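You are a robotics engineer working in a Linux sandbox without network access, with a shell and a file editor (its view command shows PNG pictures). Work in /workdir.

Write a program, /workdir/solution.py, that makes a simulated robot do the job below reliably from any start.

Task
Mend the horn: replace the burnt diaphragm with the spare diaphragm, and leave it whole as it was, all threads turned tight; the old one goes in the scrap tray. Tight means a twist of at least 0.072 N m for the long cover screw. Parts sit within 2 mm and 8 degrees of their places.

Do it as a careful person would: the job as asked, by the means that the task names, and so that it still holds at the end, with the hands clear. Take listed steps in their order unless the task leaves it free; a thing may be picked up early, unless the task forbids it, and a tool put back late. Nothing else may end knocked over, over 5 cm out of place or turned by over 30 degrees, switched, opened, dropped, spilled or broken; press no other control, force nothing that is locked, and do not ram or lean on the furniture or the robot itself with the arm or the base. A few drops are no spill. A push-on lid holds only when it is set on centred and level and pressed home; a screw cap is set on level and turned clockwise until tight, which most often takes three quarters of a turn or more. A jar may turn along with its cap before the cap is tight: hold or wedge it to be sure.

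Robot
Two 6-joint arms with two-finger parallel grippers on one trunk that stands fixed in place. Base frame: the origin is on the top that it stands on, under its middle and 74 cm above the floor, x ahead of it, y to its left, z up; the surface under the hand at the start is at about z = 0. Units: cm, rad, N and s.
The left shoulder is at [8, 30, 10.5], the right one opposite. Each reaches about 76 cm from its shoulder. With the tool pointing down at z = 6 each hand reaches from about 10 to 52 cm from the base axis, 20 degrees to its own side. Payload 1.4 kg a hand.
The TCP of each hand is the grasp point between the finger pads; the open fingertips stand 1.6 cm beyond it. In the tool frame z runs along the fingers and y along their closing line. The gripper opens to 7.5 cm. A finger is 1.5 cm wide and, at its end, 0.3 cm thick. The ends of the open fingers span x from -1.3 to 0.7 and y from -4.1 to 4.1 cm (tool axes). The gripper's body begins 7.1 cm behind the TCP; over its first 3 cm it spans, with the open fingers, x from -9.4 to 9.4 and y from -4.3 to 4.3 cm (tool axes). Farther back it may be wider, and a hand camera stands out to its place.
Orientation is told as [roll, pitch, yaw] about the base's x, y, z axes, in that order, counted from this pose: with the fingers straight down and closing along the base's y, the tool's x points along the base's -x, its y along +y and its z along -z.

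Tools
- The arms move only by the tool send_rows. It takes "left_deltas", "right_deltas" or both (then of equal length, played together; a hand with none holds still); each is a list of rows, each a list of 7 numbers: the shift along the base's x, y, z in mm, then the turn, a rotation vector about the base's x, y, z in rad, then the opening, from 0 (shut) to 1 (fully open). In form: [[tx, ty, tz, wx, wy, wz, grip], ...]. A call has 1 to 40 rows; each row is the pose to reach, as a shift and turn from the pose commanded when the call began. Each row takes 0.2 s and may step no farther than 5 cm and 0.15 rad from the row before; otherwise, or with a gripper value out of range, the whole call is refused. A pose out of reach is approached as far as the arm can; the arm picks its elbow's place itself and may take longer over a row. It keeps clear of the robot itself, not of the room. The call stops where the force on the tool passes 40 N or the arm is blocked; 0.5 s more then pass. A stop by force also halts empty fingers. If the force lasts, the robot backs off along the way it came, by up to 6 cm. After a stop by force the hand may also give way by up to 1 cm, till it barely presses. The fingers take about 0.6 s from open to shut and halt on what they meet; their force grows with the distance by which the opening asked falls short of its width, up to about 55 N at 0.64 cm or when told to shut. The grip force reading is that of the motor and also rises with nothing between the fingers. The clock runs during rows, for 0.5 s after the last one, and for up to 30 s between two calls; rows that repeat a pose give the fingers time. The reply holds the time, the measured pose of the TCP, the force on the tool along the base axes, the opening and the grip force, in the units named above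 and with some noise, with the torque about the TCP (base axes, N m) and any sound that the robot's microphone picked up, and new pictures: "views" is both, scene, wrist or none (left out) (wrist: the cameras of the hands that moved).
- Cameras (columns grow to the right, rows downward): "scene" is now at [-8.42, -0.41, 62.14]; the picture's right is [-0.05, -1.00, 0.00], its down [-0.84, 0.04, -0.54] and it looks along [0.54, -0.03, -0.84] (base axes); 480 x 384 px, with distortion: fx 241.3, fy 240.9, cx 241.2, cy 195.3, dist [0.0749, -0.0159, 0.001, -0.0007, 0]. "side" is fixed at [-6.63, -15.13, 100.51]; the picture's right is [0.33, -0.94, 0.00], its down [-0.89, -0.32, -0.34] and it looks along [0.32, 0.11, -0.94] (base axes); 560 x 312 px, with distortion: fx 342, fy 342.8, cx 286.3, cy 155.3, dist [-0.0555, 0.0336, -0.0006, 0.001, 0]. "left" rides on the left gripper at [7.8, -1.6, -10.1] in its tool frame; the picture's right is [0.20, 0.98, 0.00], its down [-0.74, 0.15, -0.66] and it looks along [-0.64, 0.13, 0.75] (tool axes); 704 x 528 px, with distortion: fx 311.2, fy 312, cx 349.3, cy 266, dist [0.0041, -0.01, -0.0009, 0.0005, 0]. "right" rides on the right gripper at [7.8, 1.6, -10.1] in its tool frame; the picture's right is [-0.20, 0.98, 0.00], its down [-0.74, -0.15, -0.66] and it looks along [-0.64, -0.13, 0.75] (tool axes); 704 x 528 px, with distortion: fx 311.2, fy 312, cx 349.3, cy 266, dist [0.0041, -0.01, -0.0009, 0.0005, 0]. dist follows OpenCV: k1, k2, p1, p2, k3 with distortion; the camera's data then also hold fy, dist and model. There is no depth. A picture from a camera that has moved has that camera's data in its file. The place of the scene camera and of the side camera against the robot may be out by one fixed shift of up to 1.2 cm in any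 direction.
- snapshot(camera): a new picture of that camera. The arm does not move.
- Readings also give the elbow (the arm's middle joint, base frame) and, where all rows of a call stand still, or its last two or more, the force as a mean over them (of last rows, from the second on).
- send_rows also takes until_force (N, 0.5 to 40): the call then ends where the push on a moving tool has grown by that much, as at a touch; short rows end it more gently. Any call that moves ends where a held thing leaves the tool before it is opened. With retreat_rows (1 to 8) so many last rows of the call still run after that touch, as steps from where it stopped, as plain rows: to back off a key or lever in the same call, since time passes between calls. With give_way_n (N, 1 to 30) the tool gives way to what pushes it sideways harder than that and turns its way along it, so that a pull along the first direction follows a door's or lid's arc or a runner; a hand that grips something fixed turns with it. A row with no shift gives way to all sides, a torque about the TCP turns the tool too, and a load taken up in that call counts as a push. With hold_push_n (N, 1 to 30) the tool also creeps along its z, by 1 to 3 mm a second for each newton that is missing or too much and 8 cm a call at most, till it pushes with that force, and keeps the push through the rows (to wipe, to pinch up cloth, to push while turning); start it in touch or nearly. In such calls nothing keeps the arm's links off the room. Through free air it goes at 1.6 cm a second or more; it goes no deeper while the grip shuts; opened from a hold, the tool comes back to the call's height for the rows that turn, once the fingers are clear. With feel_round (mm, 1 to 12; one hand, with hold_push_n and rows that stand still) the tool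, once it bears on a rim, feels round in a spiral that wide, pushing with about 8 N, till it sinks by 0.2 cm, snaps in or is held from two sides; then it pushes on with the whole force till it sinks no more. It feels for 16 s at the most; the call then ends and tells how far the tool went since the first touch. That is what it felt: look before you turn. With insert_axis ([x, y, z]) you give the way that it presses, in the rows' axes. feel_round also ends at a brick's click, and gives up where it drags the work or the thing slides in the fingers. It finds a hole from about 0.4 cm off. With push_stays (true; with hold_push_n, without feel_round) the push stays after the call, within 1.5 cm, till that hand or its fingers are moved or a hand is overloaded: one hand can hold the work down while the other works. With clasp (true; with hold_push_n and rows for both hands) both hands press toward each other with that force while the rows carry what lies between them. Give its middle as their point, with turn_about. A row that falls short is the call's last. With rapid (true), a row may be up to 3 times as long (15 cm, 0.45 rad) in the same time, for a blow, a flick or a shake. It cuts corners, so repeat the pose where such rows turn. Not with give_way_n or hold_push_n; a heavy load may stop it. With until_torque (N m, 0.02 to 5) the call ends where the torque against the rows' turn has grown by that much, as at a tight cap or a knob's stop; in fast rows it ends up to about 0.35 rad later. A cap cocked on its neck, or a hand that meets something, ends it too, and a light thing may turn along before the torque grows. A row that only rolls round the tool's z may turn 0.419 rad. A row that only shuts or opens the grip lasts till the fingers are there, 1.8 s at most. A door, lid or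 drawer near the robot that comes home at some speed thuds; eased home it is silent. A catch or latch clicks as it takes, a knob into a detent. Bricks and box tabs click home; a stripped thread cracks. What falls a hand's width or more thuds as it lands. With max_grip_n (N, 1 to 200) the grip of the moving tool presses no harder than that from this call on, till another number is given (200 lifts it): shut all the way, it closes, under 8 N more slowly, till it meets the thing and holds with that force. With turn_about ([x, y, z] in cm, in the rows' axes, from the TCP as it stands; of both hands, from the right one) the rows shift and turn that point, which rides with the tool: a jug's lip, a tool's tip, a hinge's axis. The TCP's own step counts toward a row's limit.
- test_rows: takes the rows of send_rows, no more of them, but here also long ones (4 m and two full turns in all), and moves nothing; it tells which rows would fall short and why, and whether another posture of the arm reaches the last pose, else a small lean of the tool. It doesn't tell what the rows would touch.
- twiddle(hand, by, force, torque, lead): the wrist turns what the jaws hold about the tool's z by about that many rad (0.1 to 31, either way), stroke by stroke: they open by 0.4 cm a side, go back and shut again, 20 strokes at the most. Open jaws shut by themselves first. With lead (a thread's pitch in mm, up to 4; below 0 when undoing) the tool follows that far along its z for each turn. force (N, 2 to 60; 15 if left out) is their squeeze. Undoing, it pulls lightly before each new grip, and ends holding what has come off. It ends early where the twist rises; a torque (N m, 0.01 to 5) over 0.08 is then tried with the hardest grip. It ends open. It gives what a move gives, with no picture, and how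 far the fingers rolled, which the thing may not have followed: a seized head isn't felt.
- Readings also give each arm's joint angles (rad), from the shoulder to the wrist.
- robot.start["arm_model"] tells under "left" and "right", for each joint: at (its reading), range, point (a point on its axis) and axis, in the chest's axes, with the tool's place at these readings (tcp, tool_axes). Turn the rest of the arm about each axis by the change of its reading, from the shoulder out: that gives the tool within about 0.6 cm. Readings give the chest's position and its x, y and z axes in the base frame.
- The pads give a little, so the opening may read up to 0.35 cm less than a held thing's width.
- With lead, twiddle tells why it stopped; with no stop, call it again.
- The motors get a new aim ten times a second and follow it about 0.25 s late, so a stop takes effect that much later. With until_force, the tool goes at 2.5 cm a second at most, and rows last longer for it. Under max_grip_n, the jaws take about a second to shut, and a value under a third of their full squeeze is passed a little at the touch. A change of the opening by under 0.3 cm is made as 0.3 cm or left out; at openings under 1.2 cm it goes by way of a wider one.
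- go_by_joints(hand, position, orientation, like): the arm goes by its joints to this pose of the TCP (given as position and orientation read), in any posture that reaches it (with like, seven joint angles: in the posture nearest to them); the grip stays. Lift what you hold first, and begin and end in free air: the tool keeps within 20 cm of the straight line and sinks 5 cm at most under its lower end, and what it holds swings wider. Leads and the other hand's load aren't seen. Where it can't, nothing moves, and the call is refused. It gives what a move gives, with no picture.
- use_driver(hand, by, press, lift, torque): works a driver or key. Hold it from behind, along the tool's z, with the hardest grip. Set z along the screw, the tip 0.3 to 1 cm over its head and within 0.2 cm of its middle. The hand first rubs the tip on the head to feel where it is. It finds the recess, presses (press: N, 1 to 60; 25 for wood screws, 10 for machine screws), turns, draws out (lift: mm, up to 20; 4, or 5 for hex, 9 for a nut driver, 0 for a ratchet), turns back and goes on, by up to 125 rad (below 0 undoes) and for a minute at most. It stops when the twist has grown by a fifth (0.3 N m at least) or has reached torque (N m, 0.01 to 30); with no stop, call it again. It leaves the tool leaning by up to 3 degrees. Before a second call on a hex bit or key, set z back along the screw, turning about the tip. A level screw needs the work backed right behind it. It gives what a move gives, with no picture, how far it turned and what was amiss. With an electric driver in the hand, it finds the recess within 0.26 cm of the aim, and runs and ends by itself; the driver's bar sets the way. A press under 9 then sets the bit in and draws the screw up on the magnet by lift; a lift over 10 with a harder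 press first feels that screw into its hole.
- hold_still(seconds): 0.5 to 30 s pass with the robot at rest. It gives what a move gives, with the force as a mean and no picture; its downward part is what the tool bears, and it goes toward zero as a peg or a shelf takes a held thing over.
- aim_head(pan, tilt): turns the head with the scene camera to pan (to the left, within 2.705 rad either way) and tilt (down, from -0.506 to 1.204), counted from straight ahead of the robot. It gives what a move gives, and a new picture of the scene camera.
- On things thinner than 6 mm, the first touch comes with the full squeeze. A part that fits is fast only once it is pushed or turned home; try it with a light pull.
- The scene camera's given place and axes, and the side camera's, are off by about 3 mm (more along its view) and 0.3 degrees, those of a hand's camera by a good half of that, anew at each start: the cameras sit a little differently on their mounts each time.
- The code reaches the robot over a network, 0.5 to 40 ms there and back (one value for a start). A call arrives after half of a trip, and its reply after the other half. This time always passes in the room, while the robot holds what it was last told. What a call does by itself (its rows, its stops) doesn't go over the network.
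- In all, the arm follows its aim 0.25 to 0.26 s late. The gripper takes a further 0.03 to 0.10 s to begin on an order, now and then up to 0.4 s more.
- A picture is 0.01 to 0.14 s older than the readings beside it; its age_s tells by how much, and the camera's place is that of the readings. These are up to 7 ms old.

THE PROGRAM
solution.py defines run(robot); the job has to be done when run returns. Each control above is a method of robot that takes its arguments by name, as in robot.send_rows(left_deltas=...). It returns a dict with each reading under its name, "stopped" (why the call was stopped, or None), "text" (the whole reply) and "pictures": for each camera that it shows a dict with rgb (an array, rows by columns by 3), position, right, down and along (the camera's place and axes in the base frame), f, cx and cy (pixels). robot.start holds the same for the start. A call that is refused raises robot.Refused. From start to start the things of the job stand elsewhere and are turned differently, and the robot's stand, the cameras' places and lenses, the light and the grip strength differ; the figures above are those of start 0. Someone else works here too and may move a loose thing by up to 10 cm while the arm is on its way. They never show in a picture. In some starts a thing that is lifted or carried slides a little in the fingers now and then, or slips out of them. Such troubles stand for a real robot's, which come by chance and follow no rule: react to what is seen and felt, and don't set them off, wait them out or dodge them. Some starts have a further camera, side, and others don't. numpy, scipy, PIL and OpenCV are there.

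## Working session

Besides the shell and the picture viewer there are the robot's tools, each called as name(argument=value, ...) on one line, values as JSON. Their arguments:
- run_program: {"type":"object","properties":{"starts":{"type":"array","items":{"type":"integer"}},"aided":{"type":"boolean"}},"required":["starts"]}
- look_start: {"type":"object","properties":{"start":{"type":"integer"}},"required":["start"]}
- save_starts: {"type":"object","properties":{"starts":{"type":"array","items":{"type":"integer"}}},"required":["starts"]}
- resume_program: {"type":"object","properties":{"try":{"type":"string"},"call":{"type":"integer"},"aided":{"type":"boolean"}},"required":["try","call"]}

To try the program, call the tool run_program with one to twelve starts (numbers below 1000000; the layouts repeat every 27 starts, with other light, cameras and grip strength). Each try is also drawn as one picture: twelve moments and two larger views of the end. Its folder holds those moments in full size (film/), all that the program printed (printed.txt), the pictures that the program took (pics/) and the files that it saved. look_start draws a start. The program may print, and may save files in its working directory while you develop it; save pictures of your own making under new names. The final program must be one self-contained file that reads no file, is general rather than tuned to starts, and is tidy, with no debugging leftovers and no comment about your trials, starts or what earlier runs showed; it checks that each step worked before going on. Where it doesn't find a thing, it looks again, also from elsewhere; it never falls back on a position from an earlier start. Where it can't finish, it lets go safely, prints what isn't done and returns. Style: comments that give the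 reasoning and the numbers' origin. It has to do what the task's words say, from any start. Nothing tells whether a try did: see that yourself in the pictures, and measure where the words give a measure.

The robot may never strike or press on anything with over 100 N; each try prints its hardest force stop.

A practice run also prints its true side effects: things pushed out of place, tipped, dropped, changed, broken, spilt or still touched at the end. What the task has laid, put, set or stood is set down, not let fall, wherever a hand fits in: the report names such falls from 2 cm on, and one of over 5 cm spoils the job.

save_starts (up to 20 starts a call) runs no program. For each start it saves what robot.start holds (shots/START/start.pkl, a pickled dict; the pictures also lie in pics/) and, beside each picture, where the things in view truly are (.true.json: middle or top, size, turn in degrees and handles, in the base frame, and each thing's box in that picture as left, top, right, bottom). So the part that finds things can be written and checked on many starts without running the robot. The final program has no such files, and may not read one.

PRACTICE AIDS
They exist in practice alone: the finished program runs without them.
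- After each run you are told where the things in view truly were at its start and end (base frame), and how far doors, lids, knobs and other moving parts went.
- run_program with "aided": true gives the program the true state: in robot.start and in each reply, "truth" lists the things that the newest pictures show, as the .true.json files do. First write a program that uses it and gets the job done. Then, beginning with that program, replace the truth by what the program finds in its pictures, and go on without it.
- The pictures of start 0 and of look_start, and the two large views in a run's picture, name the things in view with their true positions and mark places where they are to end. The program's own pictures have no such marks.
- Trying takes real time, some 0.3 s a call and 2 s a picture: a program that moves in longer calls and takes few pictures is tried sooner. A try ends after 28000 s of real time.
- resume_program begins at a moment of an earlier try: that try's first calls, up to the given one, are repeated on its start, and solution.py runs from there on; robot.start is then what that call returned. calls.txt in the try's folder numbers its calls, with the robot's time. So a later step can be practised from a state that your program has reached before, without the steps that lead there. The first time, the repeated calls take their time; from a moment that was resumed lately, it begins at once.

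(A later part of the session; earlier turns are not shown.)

View /workdir/v/a.png

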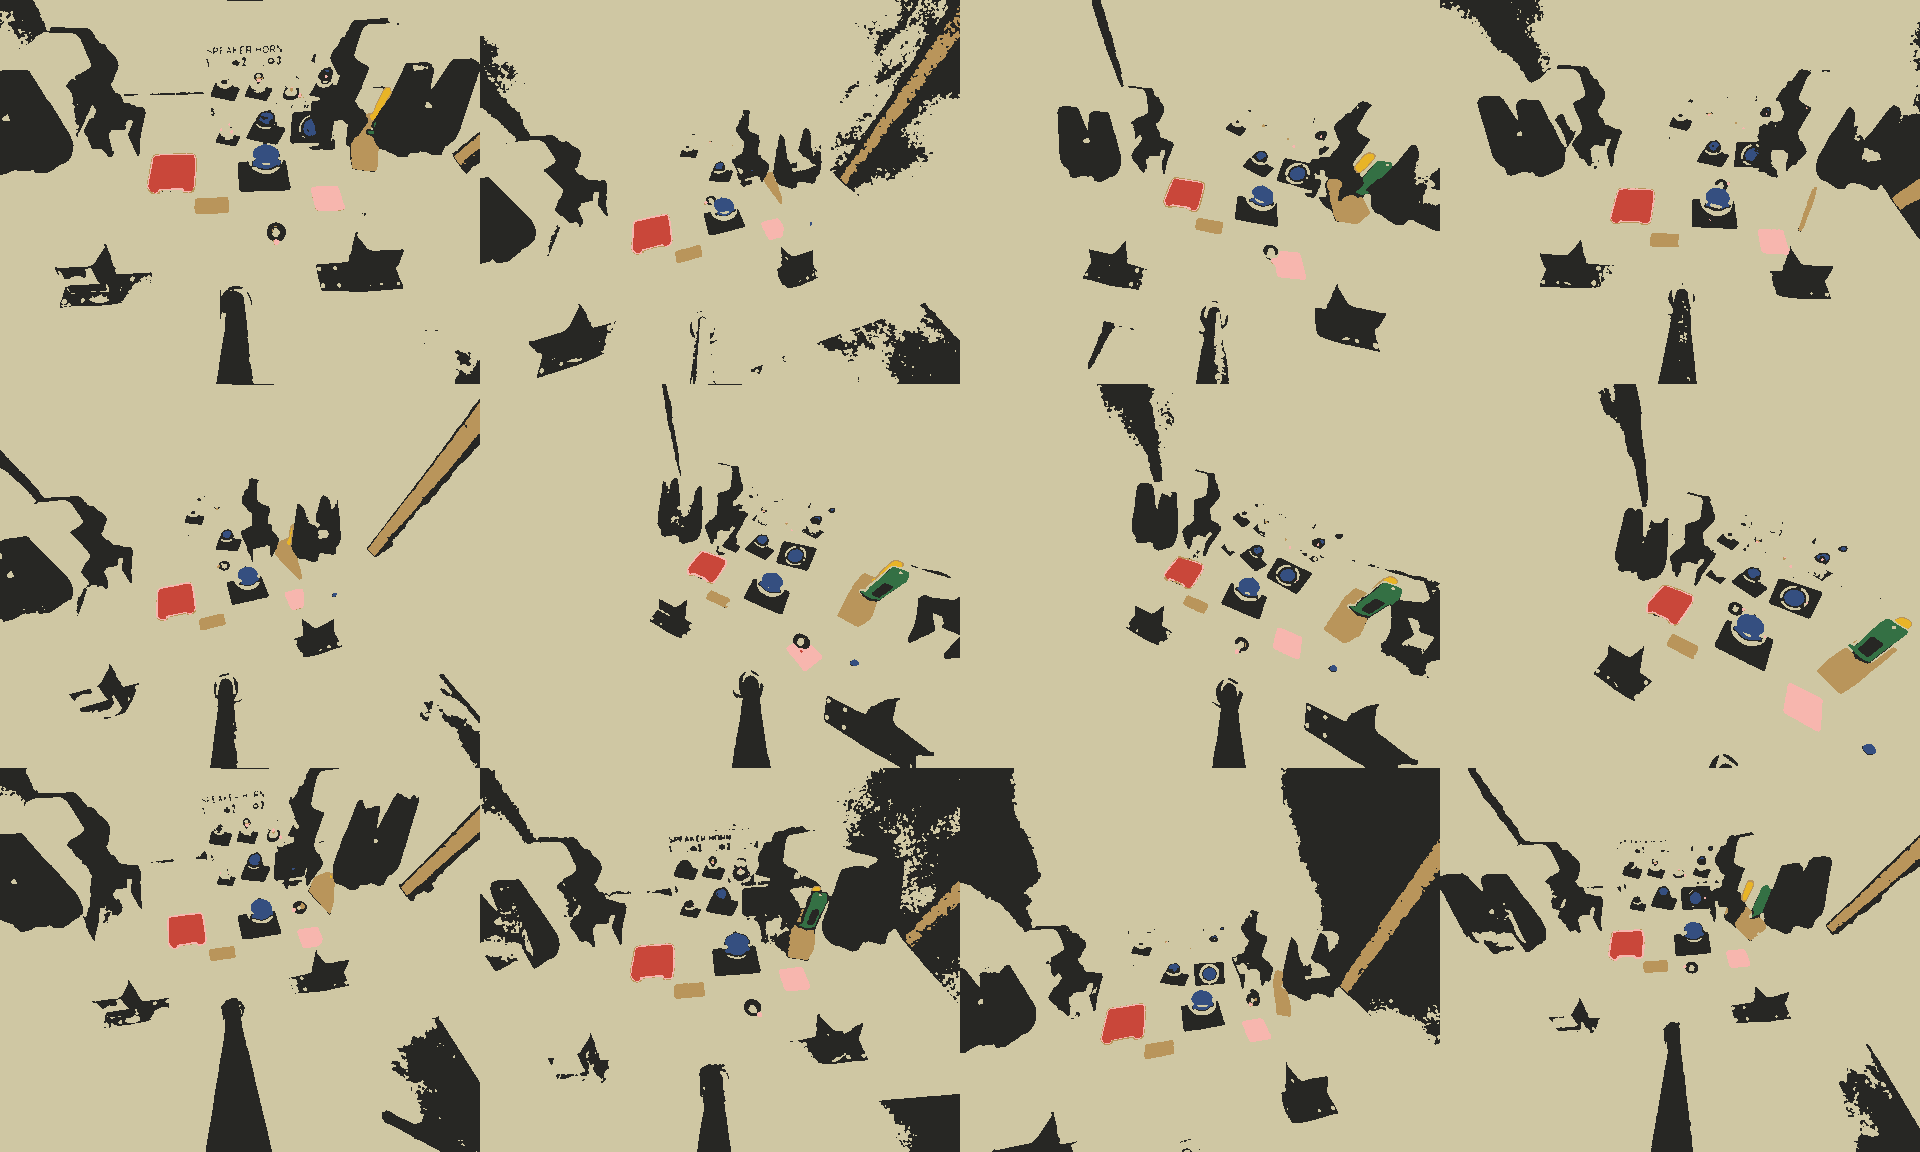

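```bash
cd /workdir && ls -la . src dev && wc -l src/*.py dev/steps.py dev/lib.py dev/exj.py && cat src/a_head.py src/b_vision.py
```

```text
.:
total 44
drwxr-xr-x 10 agent agent 4096 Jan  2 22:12 .
drwxr-xr-x 22 root  root  4096 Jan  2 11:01 ..
drwxr-xr-x  3 agent agent 4096 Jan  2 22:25 dev
drwxr-xr-x  2 agent agent 4096 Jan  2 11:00 pics
drwxr-xr-x 22 agent agent 4096 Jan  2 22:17 runs
drwxr-xr-x 42 agent agent 4096 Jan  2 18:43 shots
-rw-r--r--  1 agent agent 3389 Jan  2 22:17 solution.py
drwxr-xr-x  2 agent agent 4096 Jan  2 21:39 src
drwxr-xr-x  2 agent agent 4096 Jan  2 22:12 src_old
drwxr-xr-x  3 agent agent 4096 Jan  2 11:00 start0
drwxr-xr-x  2 agent agent 4096 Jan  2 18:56 v

dev:
total 168
drwxr-xr-x  3 agent agent  4096 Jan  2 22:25 .
drwxr-xr-x 10 agent agent  4096 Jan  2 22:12 ..
drwxr-xr-x  2 agent agent  4096 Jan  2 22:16 __pycache__
-rw-r--r--  1 agent agent  1788 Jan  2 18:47 base.py
-rw-r--r--  1 agent agent   214 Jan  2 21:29 build.py
-rw-r--r--  1 agent agent 13435 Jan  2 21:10 cal0.pkl
-rw-r--r--  1 agent agent   601 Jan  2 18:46 cam.py
-rw-r--r--  1 agent agent  2954 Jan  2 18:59 ex.py
-rw-r--r--  1 agent agent  3975 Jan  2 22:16 exj.py
-rw-r--r--  1 agent agent  2835 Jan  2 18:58 fing.py
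-rw-r--r--  1 agent agent   915 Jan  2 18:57 finger0.pkl
-rw-r--r--  1 agent agent 10525 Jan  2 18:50 fit.py
-rw-r--r--  1 agent agent  1503 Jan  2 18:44 kin.py
-rw-r--r--  1 agent agent  4091 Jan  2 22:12 lib.py
-rw-r--r--  1 agent agent   798 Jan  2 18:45 mont.py
-rw-r--r--  1 agent agent  2682 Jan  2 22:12 steps.py
-rw-r--r--  1 agent agent  3227 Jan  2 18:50 t1.py
-rw-r--r--  1 agent agent  1093 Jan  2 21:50 t10.py
-rw-r--r--  1 agent agent  1499 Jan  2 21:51 t11.py
-rw-r--r--  1 agent agent  1571 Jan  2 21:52 t12.py
-rw-r--r--  1 agent agent   432 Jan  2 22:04 t13.py
-rw-r--r--  1 agent agent  1535 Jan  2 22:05 t14.py
-rw-r--r--  1 agent agent   489 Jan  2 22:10 t15.py
-rw-r--r--  1 agent agent  1303 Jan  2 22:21 t16.py
-rw-r--r--  1 agent agent   935 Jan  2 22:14 t17.py
-rw-r--r--  1 agent agent   505 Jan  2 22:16 t18.py
-rw-r--r--  1 agent agent   481 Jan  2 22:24 t19.py
-rw-r--r--  1 agent agent  2916 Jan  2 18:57 t2.py
-rw-r--r--  1 agent agent  1753 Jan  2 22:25 t20.py
-rw-r--r--  1 agent agent   384 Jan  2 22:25 t21.py
-rw-r--r--  1 agent agent   753 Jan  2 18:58 t3.py
-rw-r--r--  1 agent agent   976 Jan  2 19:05 t4.py
-rw-r--r--  1 agent agent   382 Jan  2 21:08 t5.py
-rw-r--r--  1 agent agent  1106 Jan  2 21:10 t6.py
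-rw-r--r--  1 agent agent  2110 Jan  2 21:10 t7.py
-rw-r--r--  1 agent agent  1324 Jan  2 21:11 t8.py
-rw-r--r--  1 agent agent  2052 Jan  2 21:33 t9.py

src:
total 56
drwxr-xr-x  2 agent agent  4096 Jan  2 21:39 .
drwxr-xr-x 10 agent agent  4096 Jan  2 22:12 ..
-rw-r--r--  1 agent agent  1616 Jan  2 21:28 a_head.py
-rw-r--r--  1 agent agent 22712 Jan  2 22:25 b_vision.py
-rw-r--r--  1 agent agent 14715 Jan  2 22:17 c_arm.py
-rw-r--r--  1 agent agent  3830 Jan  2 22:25 d_models.py
   71 src/a_head.py
  410 src/b_vision.py
  312 src/c_arm.py
   59 src/d_models.py
   41 dev/steps.py
   56 dev/lib.py
   62 dev/exj.py
 1011 total
import itertools

import cv2
import numpy as np


# ---------------------------------------------------------------- geometry
# Poses are 4 x 4 matrices; lengths are in cm and angles in rad throughout.

UP = np.array([0., 0., 1.])


def rot(w):
    return cv2.Rodrigues(np.array(w, float))[0]


def rotvec(R):
    sine = np.array([R[2, 1] - R[1, 2], R[0, 2] - R[2, 0], R[1, 0] - R[0, 1]]) / 2
    size = np.linalg.norm(sine)
    angle = np.arctan2(size, (np.trace(R) - 1) / 2)
    return sine * angle / max(size, 1e-12) if angle < 3 else cv2.Rodrigues(np.array(R))[0].ravel()


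def frame(R=np.eye(3), p=(0, 0, 0)):
    T = np.eye(4)
    T[:3, :3], T[:3, 3] = R, p
    return T


def shift(x=0., y=0., z=0.):
    return frame(p=(x, y, z))


def upright(p, yaw=0.):
    return frame(rot(yaw * UP), p)


def inv(T):
    return frame(T[:3, :3].T, -T[:3, :3].T @ T[:3, 3])


def apply(T, points):
    return np.asarray(points, float) @ T[:3, :3].T + T[:3, 3]


def nudge(T, d):
    """T shifted by d[:3] and turned by d[3:], both in its own axes."""
    return T @ frame(rot(d[3:]), d[:3])


def gap(A, B):
    """The nudge that takes A to B."""
    D = inv(A) @ B
    return np.r_[D[:3, 3], rotvec(D[:3, :3])]


def blend(A, B, share):
    return nudge(A, share * gap(A, B))


def yaw_of(T):
    return np.arctan2(T[1, 0], T[0, 0])


def wrap(angle):
    return (angle + np.pi) % (2 * np.pi) - np.pi


def hand_pose(p, heading, tilt):
    """TCP at p, closing line level, fingers leaning by tilt from straight down toward heading."""
    return frame(rot(heading * UP) @ rot([0, -tilt, 0]) @ np.diag([-1., 1., -1.]), p)


# ---------------------------------------------------------------- pictures

class View:
    """One picture with its lens. Colours are kept as (brightness, blueness, redness)."""

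    def __init__(self, picture):
        self.focal = np.array([picture['f'], picture.get('fy', picture['f'])])
        self.centre = np.array([picture['cx'], picture['cy']])
        self.dist = np.array(picture.get('dist', np.zeros(5)), float)
        u, _, vt = np.linalg.svd(np.array([picture[k] for k in ('right', 'down', 'along')], float).T)
        self.pose = frame(u @ vt, picture['position'])
        # Most of the brighter pixels are table; scaling them to its colour evens out light and cast.
        pixels = picture['rgb'][::4, ::4].reshape(-1, 3)
        bright = pixels[np.argsort(pixels.sum(1))[len(pixels) * 6 // 10:len(pixels) * 9 // 10]]
        self.rgb = (picture['rgb'] * ([170, 163, 135] / np.median(bright, axis=0))).astype(np.float32)
        r, g, b = np.moveaxis(self.rgb, 2, 0)
        self.colour = cv2.GaussianBlur(np.dstack([.3 * r + .5 * g + .2 * b, b - (r + g) / 2, r - g]), (0, 0), .7)
        self.light = cv2.blur(self.colour[..., 0], (9, 9))
        self.hidden = np.zeros(r.shape, bool)

    def pixel(self, points):
        """Pixels of points in the camera's axes (OpenCV's lens model)."""
        a, b = np.moveaxis(points[..., :2] / np.maximum(points[..., 2:], .1), -1, 0)
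        k1, k2, p1, p2, k3 = self.dist
        r2 = np.minimum(a * a + b * b, 3.)
        k = 1 + r2 * (k1 + r2 * (k2 + r2 * k3))
        return np.stack([a * k + 2 * p1 * a * b + p2 * (r2 + 2 * a * a),
                         b * k + p1 * (r2 + 2 * b * b) + 2 * p2 * a * b], -1) * self.focal + self.centre

    def ray(self, pixels):
        pixels = np.asarray(pixels, float)
        ray = np.concatenate([(pixels - self.centre) / self.focal, np.ones_like(pixels[..., :1])], -1)
        for _ in range(6):
            ray[..., :2] += (pixels - self.pixel(ray)) / self.focal
        return ray

    def shows(self, pixels, border=4):
        rows, columns = self.hidden.shape
        u, v = np.round(pixels).astype(int).T
        inside = (u >= border) & (v >= border) & (u < columns - border) & (v < rows - border)
        return inside & ~self.hidden[v.clip(0, rows - 1), u.clip(0, columns - 1)]

    def sample(self, pixels):
        pixels = pixels.astype(np.float32)
        return cv2.remap(self.colour, pixels[..., 0], pixels[..., 1], cv2.INTER_LINEAR,
                         borderMode=cv2.BORDER_REPLICATE)


# Mean and spread of each material's (brightness, blueness, redness), read off the pictures.
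MATERIALS = {
    'table': ((150, -30, 6), (40, 11, 4)), 'black': ((30, -2, 0), (12, 5, 4)),
    'steel': ((115, -15, 3), (40, 22, 6)), 'chrome': ((120, -8, 0), (60, 12, 6)),
    'bright': ((145, -20, 3), (35, 12, 6)), 'gold': ((95, -45, 10), (50, 20, 10)),
    'blue': ((62, 46, -20), (22, 14, 9)), 'red': ((85, -50, 100), (30, 20, 25)),
    'wood': ((115, -56, 28), (30, 12, 6)), 'yellow': ((130, -125, 40), (30, 25, 15)),
    'green': ((65, -15, -46), (22, 12, 14)), 'pink': ((155, -26, 50), (35, 12, 12))}
MEAN, SPREAD = np.array(list(MATERIALS.values()), float).transpose(1, 0, 2)
BLACK, SHINY = (list(MATERIALS).index(name) for name in ('black', 'bright'))
COLOURED = [BLACK, *range(list(MATERIALS).index('blue'), len(MATERIALS))]


def labels(view):
    """The material that each pixel looks most like. Shade changes the brightness but hardly the hue."""
    hue, hues = (colour[..., 1:] / (colour[..., :1] + 15) * [1, 1.5] for colour in (view.colour, MEAN))
    label = ((hue[:, :, None] - hues) ** 2).sum(3).argmin(2)
    plain = label < COLOURED[1]
    label[plain] = np.where(view.colour[plain, 0] < 68, BLACK, 0)
    return label


def line_points(a, b, step):
    """Points along a line, each with the line's direction: rows of six."""
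    length = np.linalg.norm(b - a)
    shares = np.linspace(0, 1, int(length / step) + 3)[1:-1, None]
    return np.c_[a + shares * (b - a), 0 * shares + (b - a) / length]


def grazing(eye, centre, radius):
    """The two directions from a circle's centre to where lines from eye touch it."""
    away = eye - centre
    swing = np.arccos(min(1, radius / np.linalg.norm(away)))
    return [np.array([np.cos(a), np.sin(a)]) for a in np.arctan2(away[1], away[0]) + np.array([swing, -swing])]


def slab(eye, rays, low, high):
    a, b = (low - eye) / rays, (high - eye) / rays
    return np.minimum(a, b), np.maximum(a, b)


class Box:
    """A box between x, y and z limits whose edges are rounded by fillet.

    Outline points lie step apart and keep trim away from the corners; with step 0 it only hides things.
    """

    def __init__(self, material, x, y, z, fillet=0., trim=0., step=.3):
        self.material = list(MATERIALS).index(material)
        limits = np.array([(-e, e) if np.isscalar(e) else e for e in (x, y, z)], float)
        self.middle, self.core = limits.mean(1), np.ptp(limits, axis=1) / 2 - fillet
        self.fillet, self.trim, self.step = fillet, trim, step
        self.faces = np.eye(3)
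        if fillet:
            slants = [[np.cos(a), np.sin(a), 0] for a in np.pi / 8 * np.array([1, 2, 3, 5, 6, 7])]
            self.faces = np.vstack([self.faces] + [np.roll(slants, k, axis=1) for k in range(3)])

    def hit(self, eye, rays):
        """How far along each ray it is met; inf where it is missed."""
        half = abs(self.faces) @ self.core + self.fillet
        enter, leave = slab(self.faces @ (eye - self.middle), rays @ self.faces.T, -half, half)
        enter, leave = enter.max(1), leave.min(1)
        return np.where((enter < leave) & (enter > 0), enter, np.inf)

    def outline(self, eye):
        parts = [np.zeros((0, 6))]
        for k, signs in itertools.product(range(3 if self.step else 0), itertools.product((1, -1), repeat=2)):
            others = [(k + 1) % 3, (k + 2) % 3]
            corner = self.core[others] * signs
            outs = grazing((eye - self.middle)[others], corner, self.fillet) if self.fillet else [np.zeros(2)]
            for out in outs:
                if (out * signs >= 0).all() and self.core[k] > self.trim:
                    a, b = [np.roll([end * (self.core[k] - self.trim), *(corner + self.fillet * out)], k)
                            for end in (-1, 1)]
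                    parts.append(line_points(self.middle + a, self.middle + b, self.step))
        return np.vstack(parts)

    def distance(self, points):
        beyond = abs(points - self.middle) - self.core
        return np.linalg.norm(np.maximum(beyond, 0), axis=1) + np.minimum(beyond.max(1), 0) - self.fillet


class Drum:
    """An upright cylinder, or with a bore a tube.

    edges names those that show as sharp lines: top, bottom, sides, inner top (i), inner bottom (j).
    """

    def __init__(self, material, radius, z, at=(0, 0), bore=0., edges='tbs', step=.3):
        self.material = list(MATERIALS).index(material)
        self.radius, self.z, self.at = radius, z, np.array(at, float)
        self.bore, self.edges, self.step = bore, edges, step

    def hit(self, eye, rays):
        def within(radius):
            o, d = eye[:2] - self.at, rays[:, :2]
            a, b = (d * d).sum(1), d @ o
            root = b * b - a * (o @ o - radius ** 2)
            half = np.sqrt(np.maximum(root, 0))
            return np.where(root > 0, (-b - half) / a, np.inf), np.where(root > 0, (half - b) / a, -np.inf)

        (a, b), (c, d) = slab(eye[2], rays[:, 2], *self.z), within(self.radius)
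        enter, leave = np.maximum(a, c), np.minimum(b, d)
        if self.bore:
            a, b = within(self.bore)
            enter = np.where((enter > a) & (enter < b), b, enter)
        return np.where((enter < leave) & (enter > 0), enter, np.inf)

    def outline(self, eye):
        parts, (low, high) = [np.zeros((0, 6))], self.z
        for name, radius, z in (('t', self.radius, high), ('b', self.radius, low),
                                ('i', self.bore, high), ('j', self.bore, low)):
            if name in self.edges:
                a = np.linspace(0, 2 * np.pi, max(16, int(2 * np.pi * radius / self.step)), endpoint=False)
                c, s = np.cos(a), np.sin(a)
                parts.append(np.c_[self.at + radius * np.c_[c, s], 0 * a + z, -s, c, 0 * a])
        for out in grazing(eye[:2], self.at, self.radius) if 's' in self.edges else []:
            foot = self.at + self.radius * out
            parts.append(line_points(np.r_[foot, low], np.r_[foot, high], self.step))
        return np.vstack(parts)

    def distance(self, points):
        beyond = np.c_[np.linalg.norm(points[:, :2] - self.at, axis=1) - self.radius,
                       np.maximum(self.z[0] - points[:, 2], points[:, 2] - self.z[1])]
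        return np.linalg.norm(np.maximum(beyond, 0), axis=1) + np.minimum(beyond.max(1), 0)


class Rod(Drum):
    """A thin shiny drum. It mirrors the room, so it is found by its width and not by its colour."""

    def __init__(self, radius, z):
        super().__init__('chrome', radius, z, edges='')


def cast(scene, rays):
    """Depth and material of the first solid on each ray; scene lists (solids, their pose in the camera)."""
    depth, material = np.full(len(rays), np.inf), np.zeros(len(rays), int)
    for solids, T in scene:
        eye, turned = inv(T)[:3, 3], rays @ T[:3, :3] + 1e-9
        for solid in solids:
            reach = solid.hit(eye, turned)
            material[reach < depth] = solid.material
            depth = np.minimum(depth, reach)
    return depth, material


class Edges:
    """The points of a model's outline that are in sight and have a change of colour across them."""

    def __init__(self, view, solids, T, others=()):
        rows = np.vstack([s.outline(inv(T)[:3, 3]) for s in solids])
        seen = apply(T, rows[:, :3])
        rows = rows[(seen[:, 2] > 2) & view.shows(view.pixel(seen))]
        seen = apply(T, rows[:, :3])
        pixels = view.pixel(seen)
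        along = view.pixel(apply(T, rows[:, :3] + .01 * rows[:, 3:])) - pixels
        normals = np.c_[-along[:, 1], along[:, 0]] / (np.linalg.norm(along, axis=1, keepdims=True) + 1e-9)
        # Rays 0.4 and 2 px to either side tell whether the edge is hidden, and what lies beside it.
        rays, across = seen / seen[:, 2:], np.c_[normals / view.focal, np.zeros(len(rows))]
        depth, material = cast([(solids, T), *others], np.vstack([rays + k * across for k in (.4, -.4, 2, -2)]))
        depth, material = depth.reshape(4, -1)[:2], material.reshape(4, -1)
        keep = (depth.max(0) > seen[:, 2] - .15) & (depth.min(0) > seen[:, 2] - .6)
        keep &= (material[0] == material[2]) & (material[1] == material[3])
        shiny = keep & (material[:2] == SHINY).any(0)
        step = MEAN[material[0]] - MEAN[material[1]]
        weights = step / (SPREAD[material[0]] ** 2 + SPREAD[material[1]] ** 2)
        contrast = (weights * step).sum(1)
        keep = keep & (contrast > 2) | shiny
        self.points, self.pixels, self.normals = rows[keep, :3], pixels[keep], normals[keep]
        # The expected step scores 1; in shade, where all steps are smaller, they count for more.
        expected = (MEAN[material[0], 0] + MEAN[material[1], 0])[keep] / 2
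        light = view.light[tuple(np.round(self.pixels).astype(int).T[::-1])]
        self.weights = weights[keep] * (np.clip((expected + 25) / (light + 25), .8, 1.7) / (contrast[keep] + 1e-9))[:, None]
        # Bright metal may be lighter or darker than what is beside it: a step either way will do.
        self.shiny = shiny[keep]
        self.weights[self.shiny] = np.outer(5 / (light[self.shiny] + 25), [1, 0, 0])


def match(view, pixels, normals, weights, reach, either=False):
    """For each point the nearby picture edge along its normal, and how much it is trusted (0 to 1)."""
    offsets = np.arange(-reach, reach + .01, .5)
    across, along = normals[:, None], np.c_[normals[:, 1], -normals[:, 0]][:, None]
    at = pixels[:, None] + offsets[:, None] * across
    step = sum(view.sample(at + k * along + 1.2 * across) - view.sample(at + k * along - 1.2 * across)
               for k in (-1.5, 0, 1.5)) / 3
    strength = (step * weights[:, None]).sum(2)
    strength = np.where(np.reshape(either, (-1, 1)), abs(strength), strength)
    before, here, after = strength[:, :-2], strength[:, 1:-1], strength[:, 2:]
    score = np.where((here >= before) & (here > after),
                     np.minimum(here, .6) * (1 - .5 * (offsets[1:-1] / reach) ** 2), -1)
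    best = np.arange(len(pixels)), score.argmax(1)
    bend = np.minimum(before[best] - 2 * here[best] + after[best], -1e-6)
    offset = offsets[1:-1][best[1]] + .25 * (before[best] - after[best]) / bend
    trust = np.where(score[best] > 0, np.clip((here[best] - .1) / .3, 0, 1), 0)
    return pixels + np.where(trust > 0, offset, 0)[:, None] * normals, trust


def match_rod(view, rod, T, others, reach):
    """Points on a rod's axis, their normals and places in the picture, and how much these are trusted."""
    points = np.outer(np.arange(*rod.z, .2)[1:], UP)
    seen = apply(T, points)
    pixels = view.pixel(seen)
    along = (pixels[-1] - pixels[0]) / np.linalg.norm(pixels[-1] - pixels[0])
    normal = np.array([-along[1], along[0]])
    half = np.linalg.norm(view.pixel(seen + rod.radius * np.cross(T[:3, 2], seen) /
                                     np.linalg.norm(np.cross(T[:3, 2], seen), axis=1, keepdims=True)) - pixels, axis=1)
    offsets, across = np.arange(-reach, reach + .01, .25), np.arange(-reach - 12, reach + 12, .5)
    at = pixels[:, None] + across[:, None] * normal
    change = sum(view.sample(at + k * along + .5 * normal) - view.sample(at + k * along - .5 * normal)
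                 for k in (-2, 0, 2)) / 3
    # The rod is a band in which the colour keeps changing, with calm on both sides.
    busy = 1 - np.exp(-((change * [1, 1.5, 2]) ** 2).sum(2) / SAT ** 2)
    beyond = abs(across - offsets[:, None]) - half[:, None, None] - OUT
    score = (busy[:, None] * -np.sin(np.pi * np.clip(beyond / WID, -1, 1))).sum(2)
    free = view.shows(pixels - 5 * normal) & view.shows(pixels + 5 * normal)
    free &= cast(others, seen / seen[:, 2:])[0] > seen[:, 2]
    score = cv2.blur(score * free[:, None], (1, 11))
    trust = np.clip(score.max(1) / 3, 0, 1) * free
    return points, np.tile(normal, (len(points), 1)), pixels + offsets[score.argmax(1), None] * normal, trust
SAT,OUT,WID=4,1.5,4

def best_shift(view, edges, reach):
    """The shift in the picture, of up to reach pixels, at which the whole outline fits best."""
    smooth = cv2.GaussianBlur(view.colour, (0, 0), 1.8)
    slopes = [cv2.Sobel(smooth, -1, dx, 1 - dx) * .6 * ~view.hidden[..., None] for dx in (1, 0)]
    gx, gy = [np.pad(g, ((reach, reach), (reach, reach), (0, 0))) for g in slopes]
    some = slice(None, None, max(1, len(edges.pixels) // 200))
    score = 0
    for (u, v), (nx, ny), w, either in zip(np.round(edges.pixels[some]).astype(int), edges.normals[some],
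                                           edges.weights[some], edges.shiny[some]):
        window = np.s_[v:v + 2 * reach + 1:2, u:u + 2 * reach + 1:2]
        step = (gx[window] * nx + gy[window] * ny) @ w
        score = score + np.clip(abs(step) if either else step, -.15, .45)
    row, column = np.unravel_index(score.argmax(), score.shape)
    return np.array([2. * column - reach, 2. * row - reach])


def pixel_slopes(view, T, points, normals):
    """How far each point moves along its normal in the picture for each of the six nudges of T."""
    seen = apply(T, points)
    base = view.pixel(seen)
    g = np.stack([((view.pixel(seen + 1e-3 * axis) - base) * normals).sum(1) * 1e3 for axis in T[:3, :3].T], 1)
    return base, np.c_[g, np.cross(points, g)]


class Fit:
    """The pose of a model in the camera that puts its outline on the picture's edges.

    guess and doubt (its covariance) are what is known beforehand. share is the part of the outline
    that ends within a pixel of an edge, count the number of such points.
    """
    # Neighbouring points err alike, so each counts as a measurement good to 0.8 px only.
    NOISE = .8

    def __init__(self, view, solids, guess, doubt, others=(), start=None):
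        self.pose, self.doubt, self.share, self.count = guess if start is None else start, doubt, 0., 0
        known = np.linalg.inv(doubt)
        edges = Edges(view, solids, self.pose, others)
        if len(edges.points) < 12:
            return
        _, J = pixel_slopes(view, self.pose, edges.points, edges.normals)
        unsure = 3 * np.sqrt(((J @ doubt) * J).sum(1).max())
        if unsure > 9 and start is None:
            wanted = edges.normals @ best_shift(view, edges, int(min(unsure, 70)))
            self.pose = nudge(guess, np.linalg.solve(J.T @ J / 50 + known, J.T @ wanted / 50))
        for reach in (9, 7, 5, 4, 3, 2.5, 2.5)[0 if unsure > 5 else 2:]:
            edges = Edges(view, solids, self.pose, others)
            if len(edges.points) < 12:
                return
            found = [(edges.points, edges.normals, *match(view, edges.pixels, edges.normals, edges.weights, reach, edges.shiny))]
            found += [match_rod(view, solid, self.pose, others, reach) for solid in solids if isinstance(solid, Rod)]
            points, normals, aims, trust = (np.concatenate(part) for part in zip(*found))
            for _ in range(3):
                pixels, J = pixel_slopes(view, self.pose, points, normals)
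                miss = ((aims - pixels) * normals).sum(1)
                weight = trust / (1 + (4 * miss / reach) ** 2) ** 2 / (self.NOISE * reach / 2.5) ** 2
                info = J.T @ (J * weight[:, None]) + known
                self.pose = nudge(self.pose, np.linalg.solve(
                    info, J.T @ (weight * miss) + known @ gap(self.pose, guess)))
        self.good, self.points = (trust > .3) & (abs(miss) < 1), points
        self.doubt, self.count = np.linalg.inv(info), int(self.good.sum())
        self.share = self.good[:len(edges.points)].mean()


# The two fingers as a hand camera sees them: corners in the right tool's axes, y counted from the
# finger's inner face (measured from the pictures). The left hand is the mirror image.
FINGER_OUTLINES = (
    np.array([[-4.93, -.22, -3.15], [-.7, -.01, 1.66], [.49, -.06, 1.87], [.64, -.28, 1.74],
              [.65, -.75, -1.02], [.57, -2.36, -4.7], [.42, -2.49, -6.74]]),
    np.array([[.58, 2.5, -6.1], [.61, 2.5, -5.22], [.63, .74, -1.02], [.63, .26, 1.78],
              [.39, .02, 2.05], [-1.08, -.04, 1.14], [-6.37, .3, -4.77]]))


def finger_outlines(mirror, width):
    return [(outline + [0, side * width / 2, 0]) * [1, mirror, 1] for side, outline in zip((-1, 1), FINGER_OUTLINES)]


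def hide_gripper(view, mount, mirror, width):
    """Mark the part of a hand camera's picture that the gripper itself covers."""
    w = width / 2
    first, second = finger_outlines(mirror, width)
    slide = np.array([[.5, -2.5 - w, -6.7], [.6, 3.7 - w, -6.2], [-2, 3.7 - w, -6.2], [.6, 3.7 - w, -7.6],
                      [.5, -2.5 - w, -7.2]]) * [1, mirror, 1]
    root = np.array([[.6, 2.5 + w, -6.1], [-6, 3.2 + w, -5.5], [-8, 3.2 + w, -7.2], [-8, w, -7.2],
                     [.6, w, -6.1]]) * [1, mirror, 1]
    body = np.array([[x, y, z] for x, z in ((.7, -7.4), (-8, -7), (2, -12)) for y in (4.4, -4.4)])
    mask = np.zeros(view.hidden.shape, np.uint8)
    for corners in (first, second, slide, body, np.vstack([first[[0, 5, 6]], slide[:1]]),
                    np.vstack([second[[0, 6]], root])):
        pixels = view.pixel(apply(inv(mount), corners)).round().astype(np.int32)
        cv2.fillPoly(mask, [pixels if corners is first or corners is second else cv2.convexHull(pixels)], 1)
    mask[470:, 150:560] = 1
    view.hidden = cv2.dilate(mask, cv2.getStructuringElement(cv2.MORPH_ELLIPSE, (11, 11))) > 0


def fit_mount(view, given, mirror, width):
    """Where the camera really sits in the tool's axes: a millimetre or two from the given place."""
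    points, directions = [], []
    for outline in finger_outlines(mirror, width):
        for a, b in zip(outline, outline[1:]):
            length = np.linalg.norm(b - a)
            for share in np.linspace(0, 1, max(2, int(length / .15)) + 2)[1:-1]:
                if (a + share * (b - a))[0] > -3:
                    points.append(apply(inv(given), a + share * (b - a)))
                    directions.append(given[:3, :3].T @ (b - a) / length)
    points, directions = np.array(points), np.array(directions)
    T, known = np.eye(4), np.diag(np.r_[[.2] * 3, [.004] * 3] ** -2)
    for reach in (10, 8, 6, 4, 3, 2.5, 2.5):
        pixels = view.pixel(apply(T, points))
        along = view.pixel(apply(T, points + .01 * directions)) - pixels
        normals = mirror * np.c_[-along[:, 1], along[:, 0]] / np.linalg.norm(along, axis=1, keepdims=True)
        aims, trust = match(view, pixels, normals, np.tile([1 / 90, 0, 0], (len(points), 1)), reach)
        for _ in range(3):
            pixels, J = pixel_slopes(view, T, points, normals)
            miss = ((aims - pixels) * normals).sum(1)
            weight = trust / (1 + (4 * miss / reach) ** 2) ** 2 / (reach / 2.5) ** 2
            T = nudge(T, np.linalg.solve(J.T @ (J * weight[:, None]) + known,
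                                         J.T @ (weight * miss) + known @ gap(T, np.eye(4))))
    return given @ inv(T)


def patches(view, label, colour, height, areas):
    """The places, at that height, of the patches of that colour and size; a hole is a gap in black."""
    mask = label != BLACK if colour == 'hole' else label == list(MATERIALS).index(colour)
    _, _, stats, centres = cv2.connectedComponentsWithStats((mask & ~view.hidden).astype(np.uint8), connectivity=4)
    rays = view.ray(centres[1:].clip(0, 1e4)) @ view.pose[:3, :3].T
    depths = (height - view.pose[2, 3]) / np.minimum(rays[:, 2], -1e-3)
    sizes = stats[1:, cv2.CC_STAT_AREA] * depths ** 2 / view.focal.prod()
    return (view.pose[:3, 3] + rays * depths[:, None])[(depths > 0) & (sizes > areas[0]) & (sizes < areas[1])]


def agreement(view, label, solids, T):
    """How much of a model has its colours in the picture, each colour counting alike."""
    corners = view.pixel(apply(T, np.vstack([s.outline(inv(T)[:3, 3])[:, :3] for s in solids])))
    pixels = np.stack(np.meshgrid(*np.linspace(corners.min(0), corners.max(0), 40).T), -1).reshape(-1, 2)
    pixels = pixels[view.shows(pixels)]
    material = cast([(solids, T)], view.ray(pixels))[1]
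    found = label[tuple(pixels.round().astype(int).T[::-1])]
    shares = [np.mean(found[material == k] == k) for k in COLOURED if (material == k).sum() > 5]
    return np.mean(shares) if shares else 1.
```

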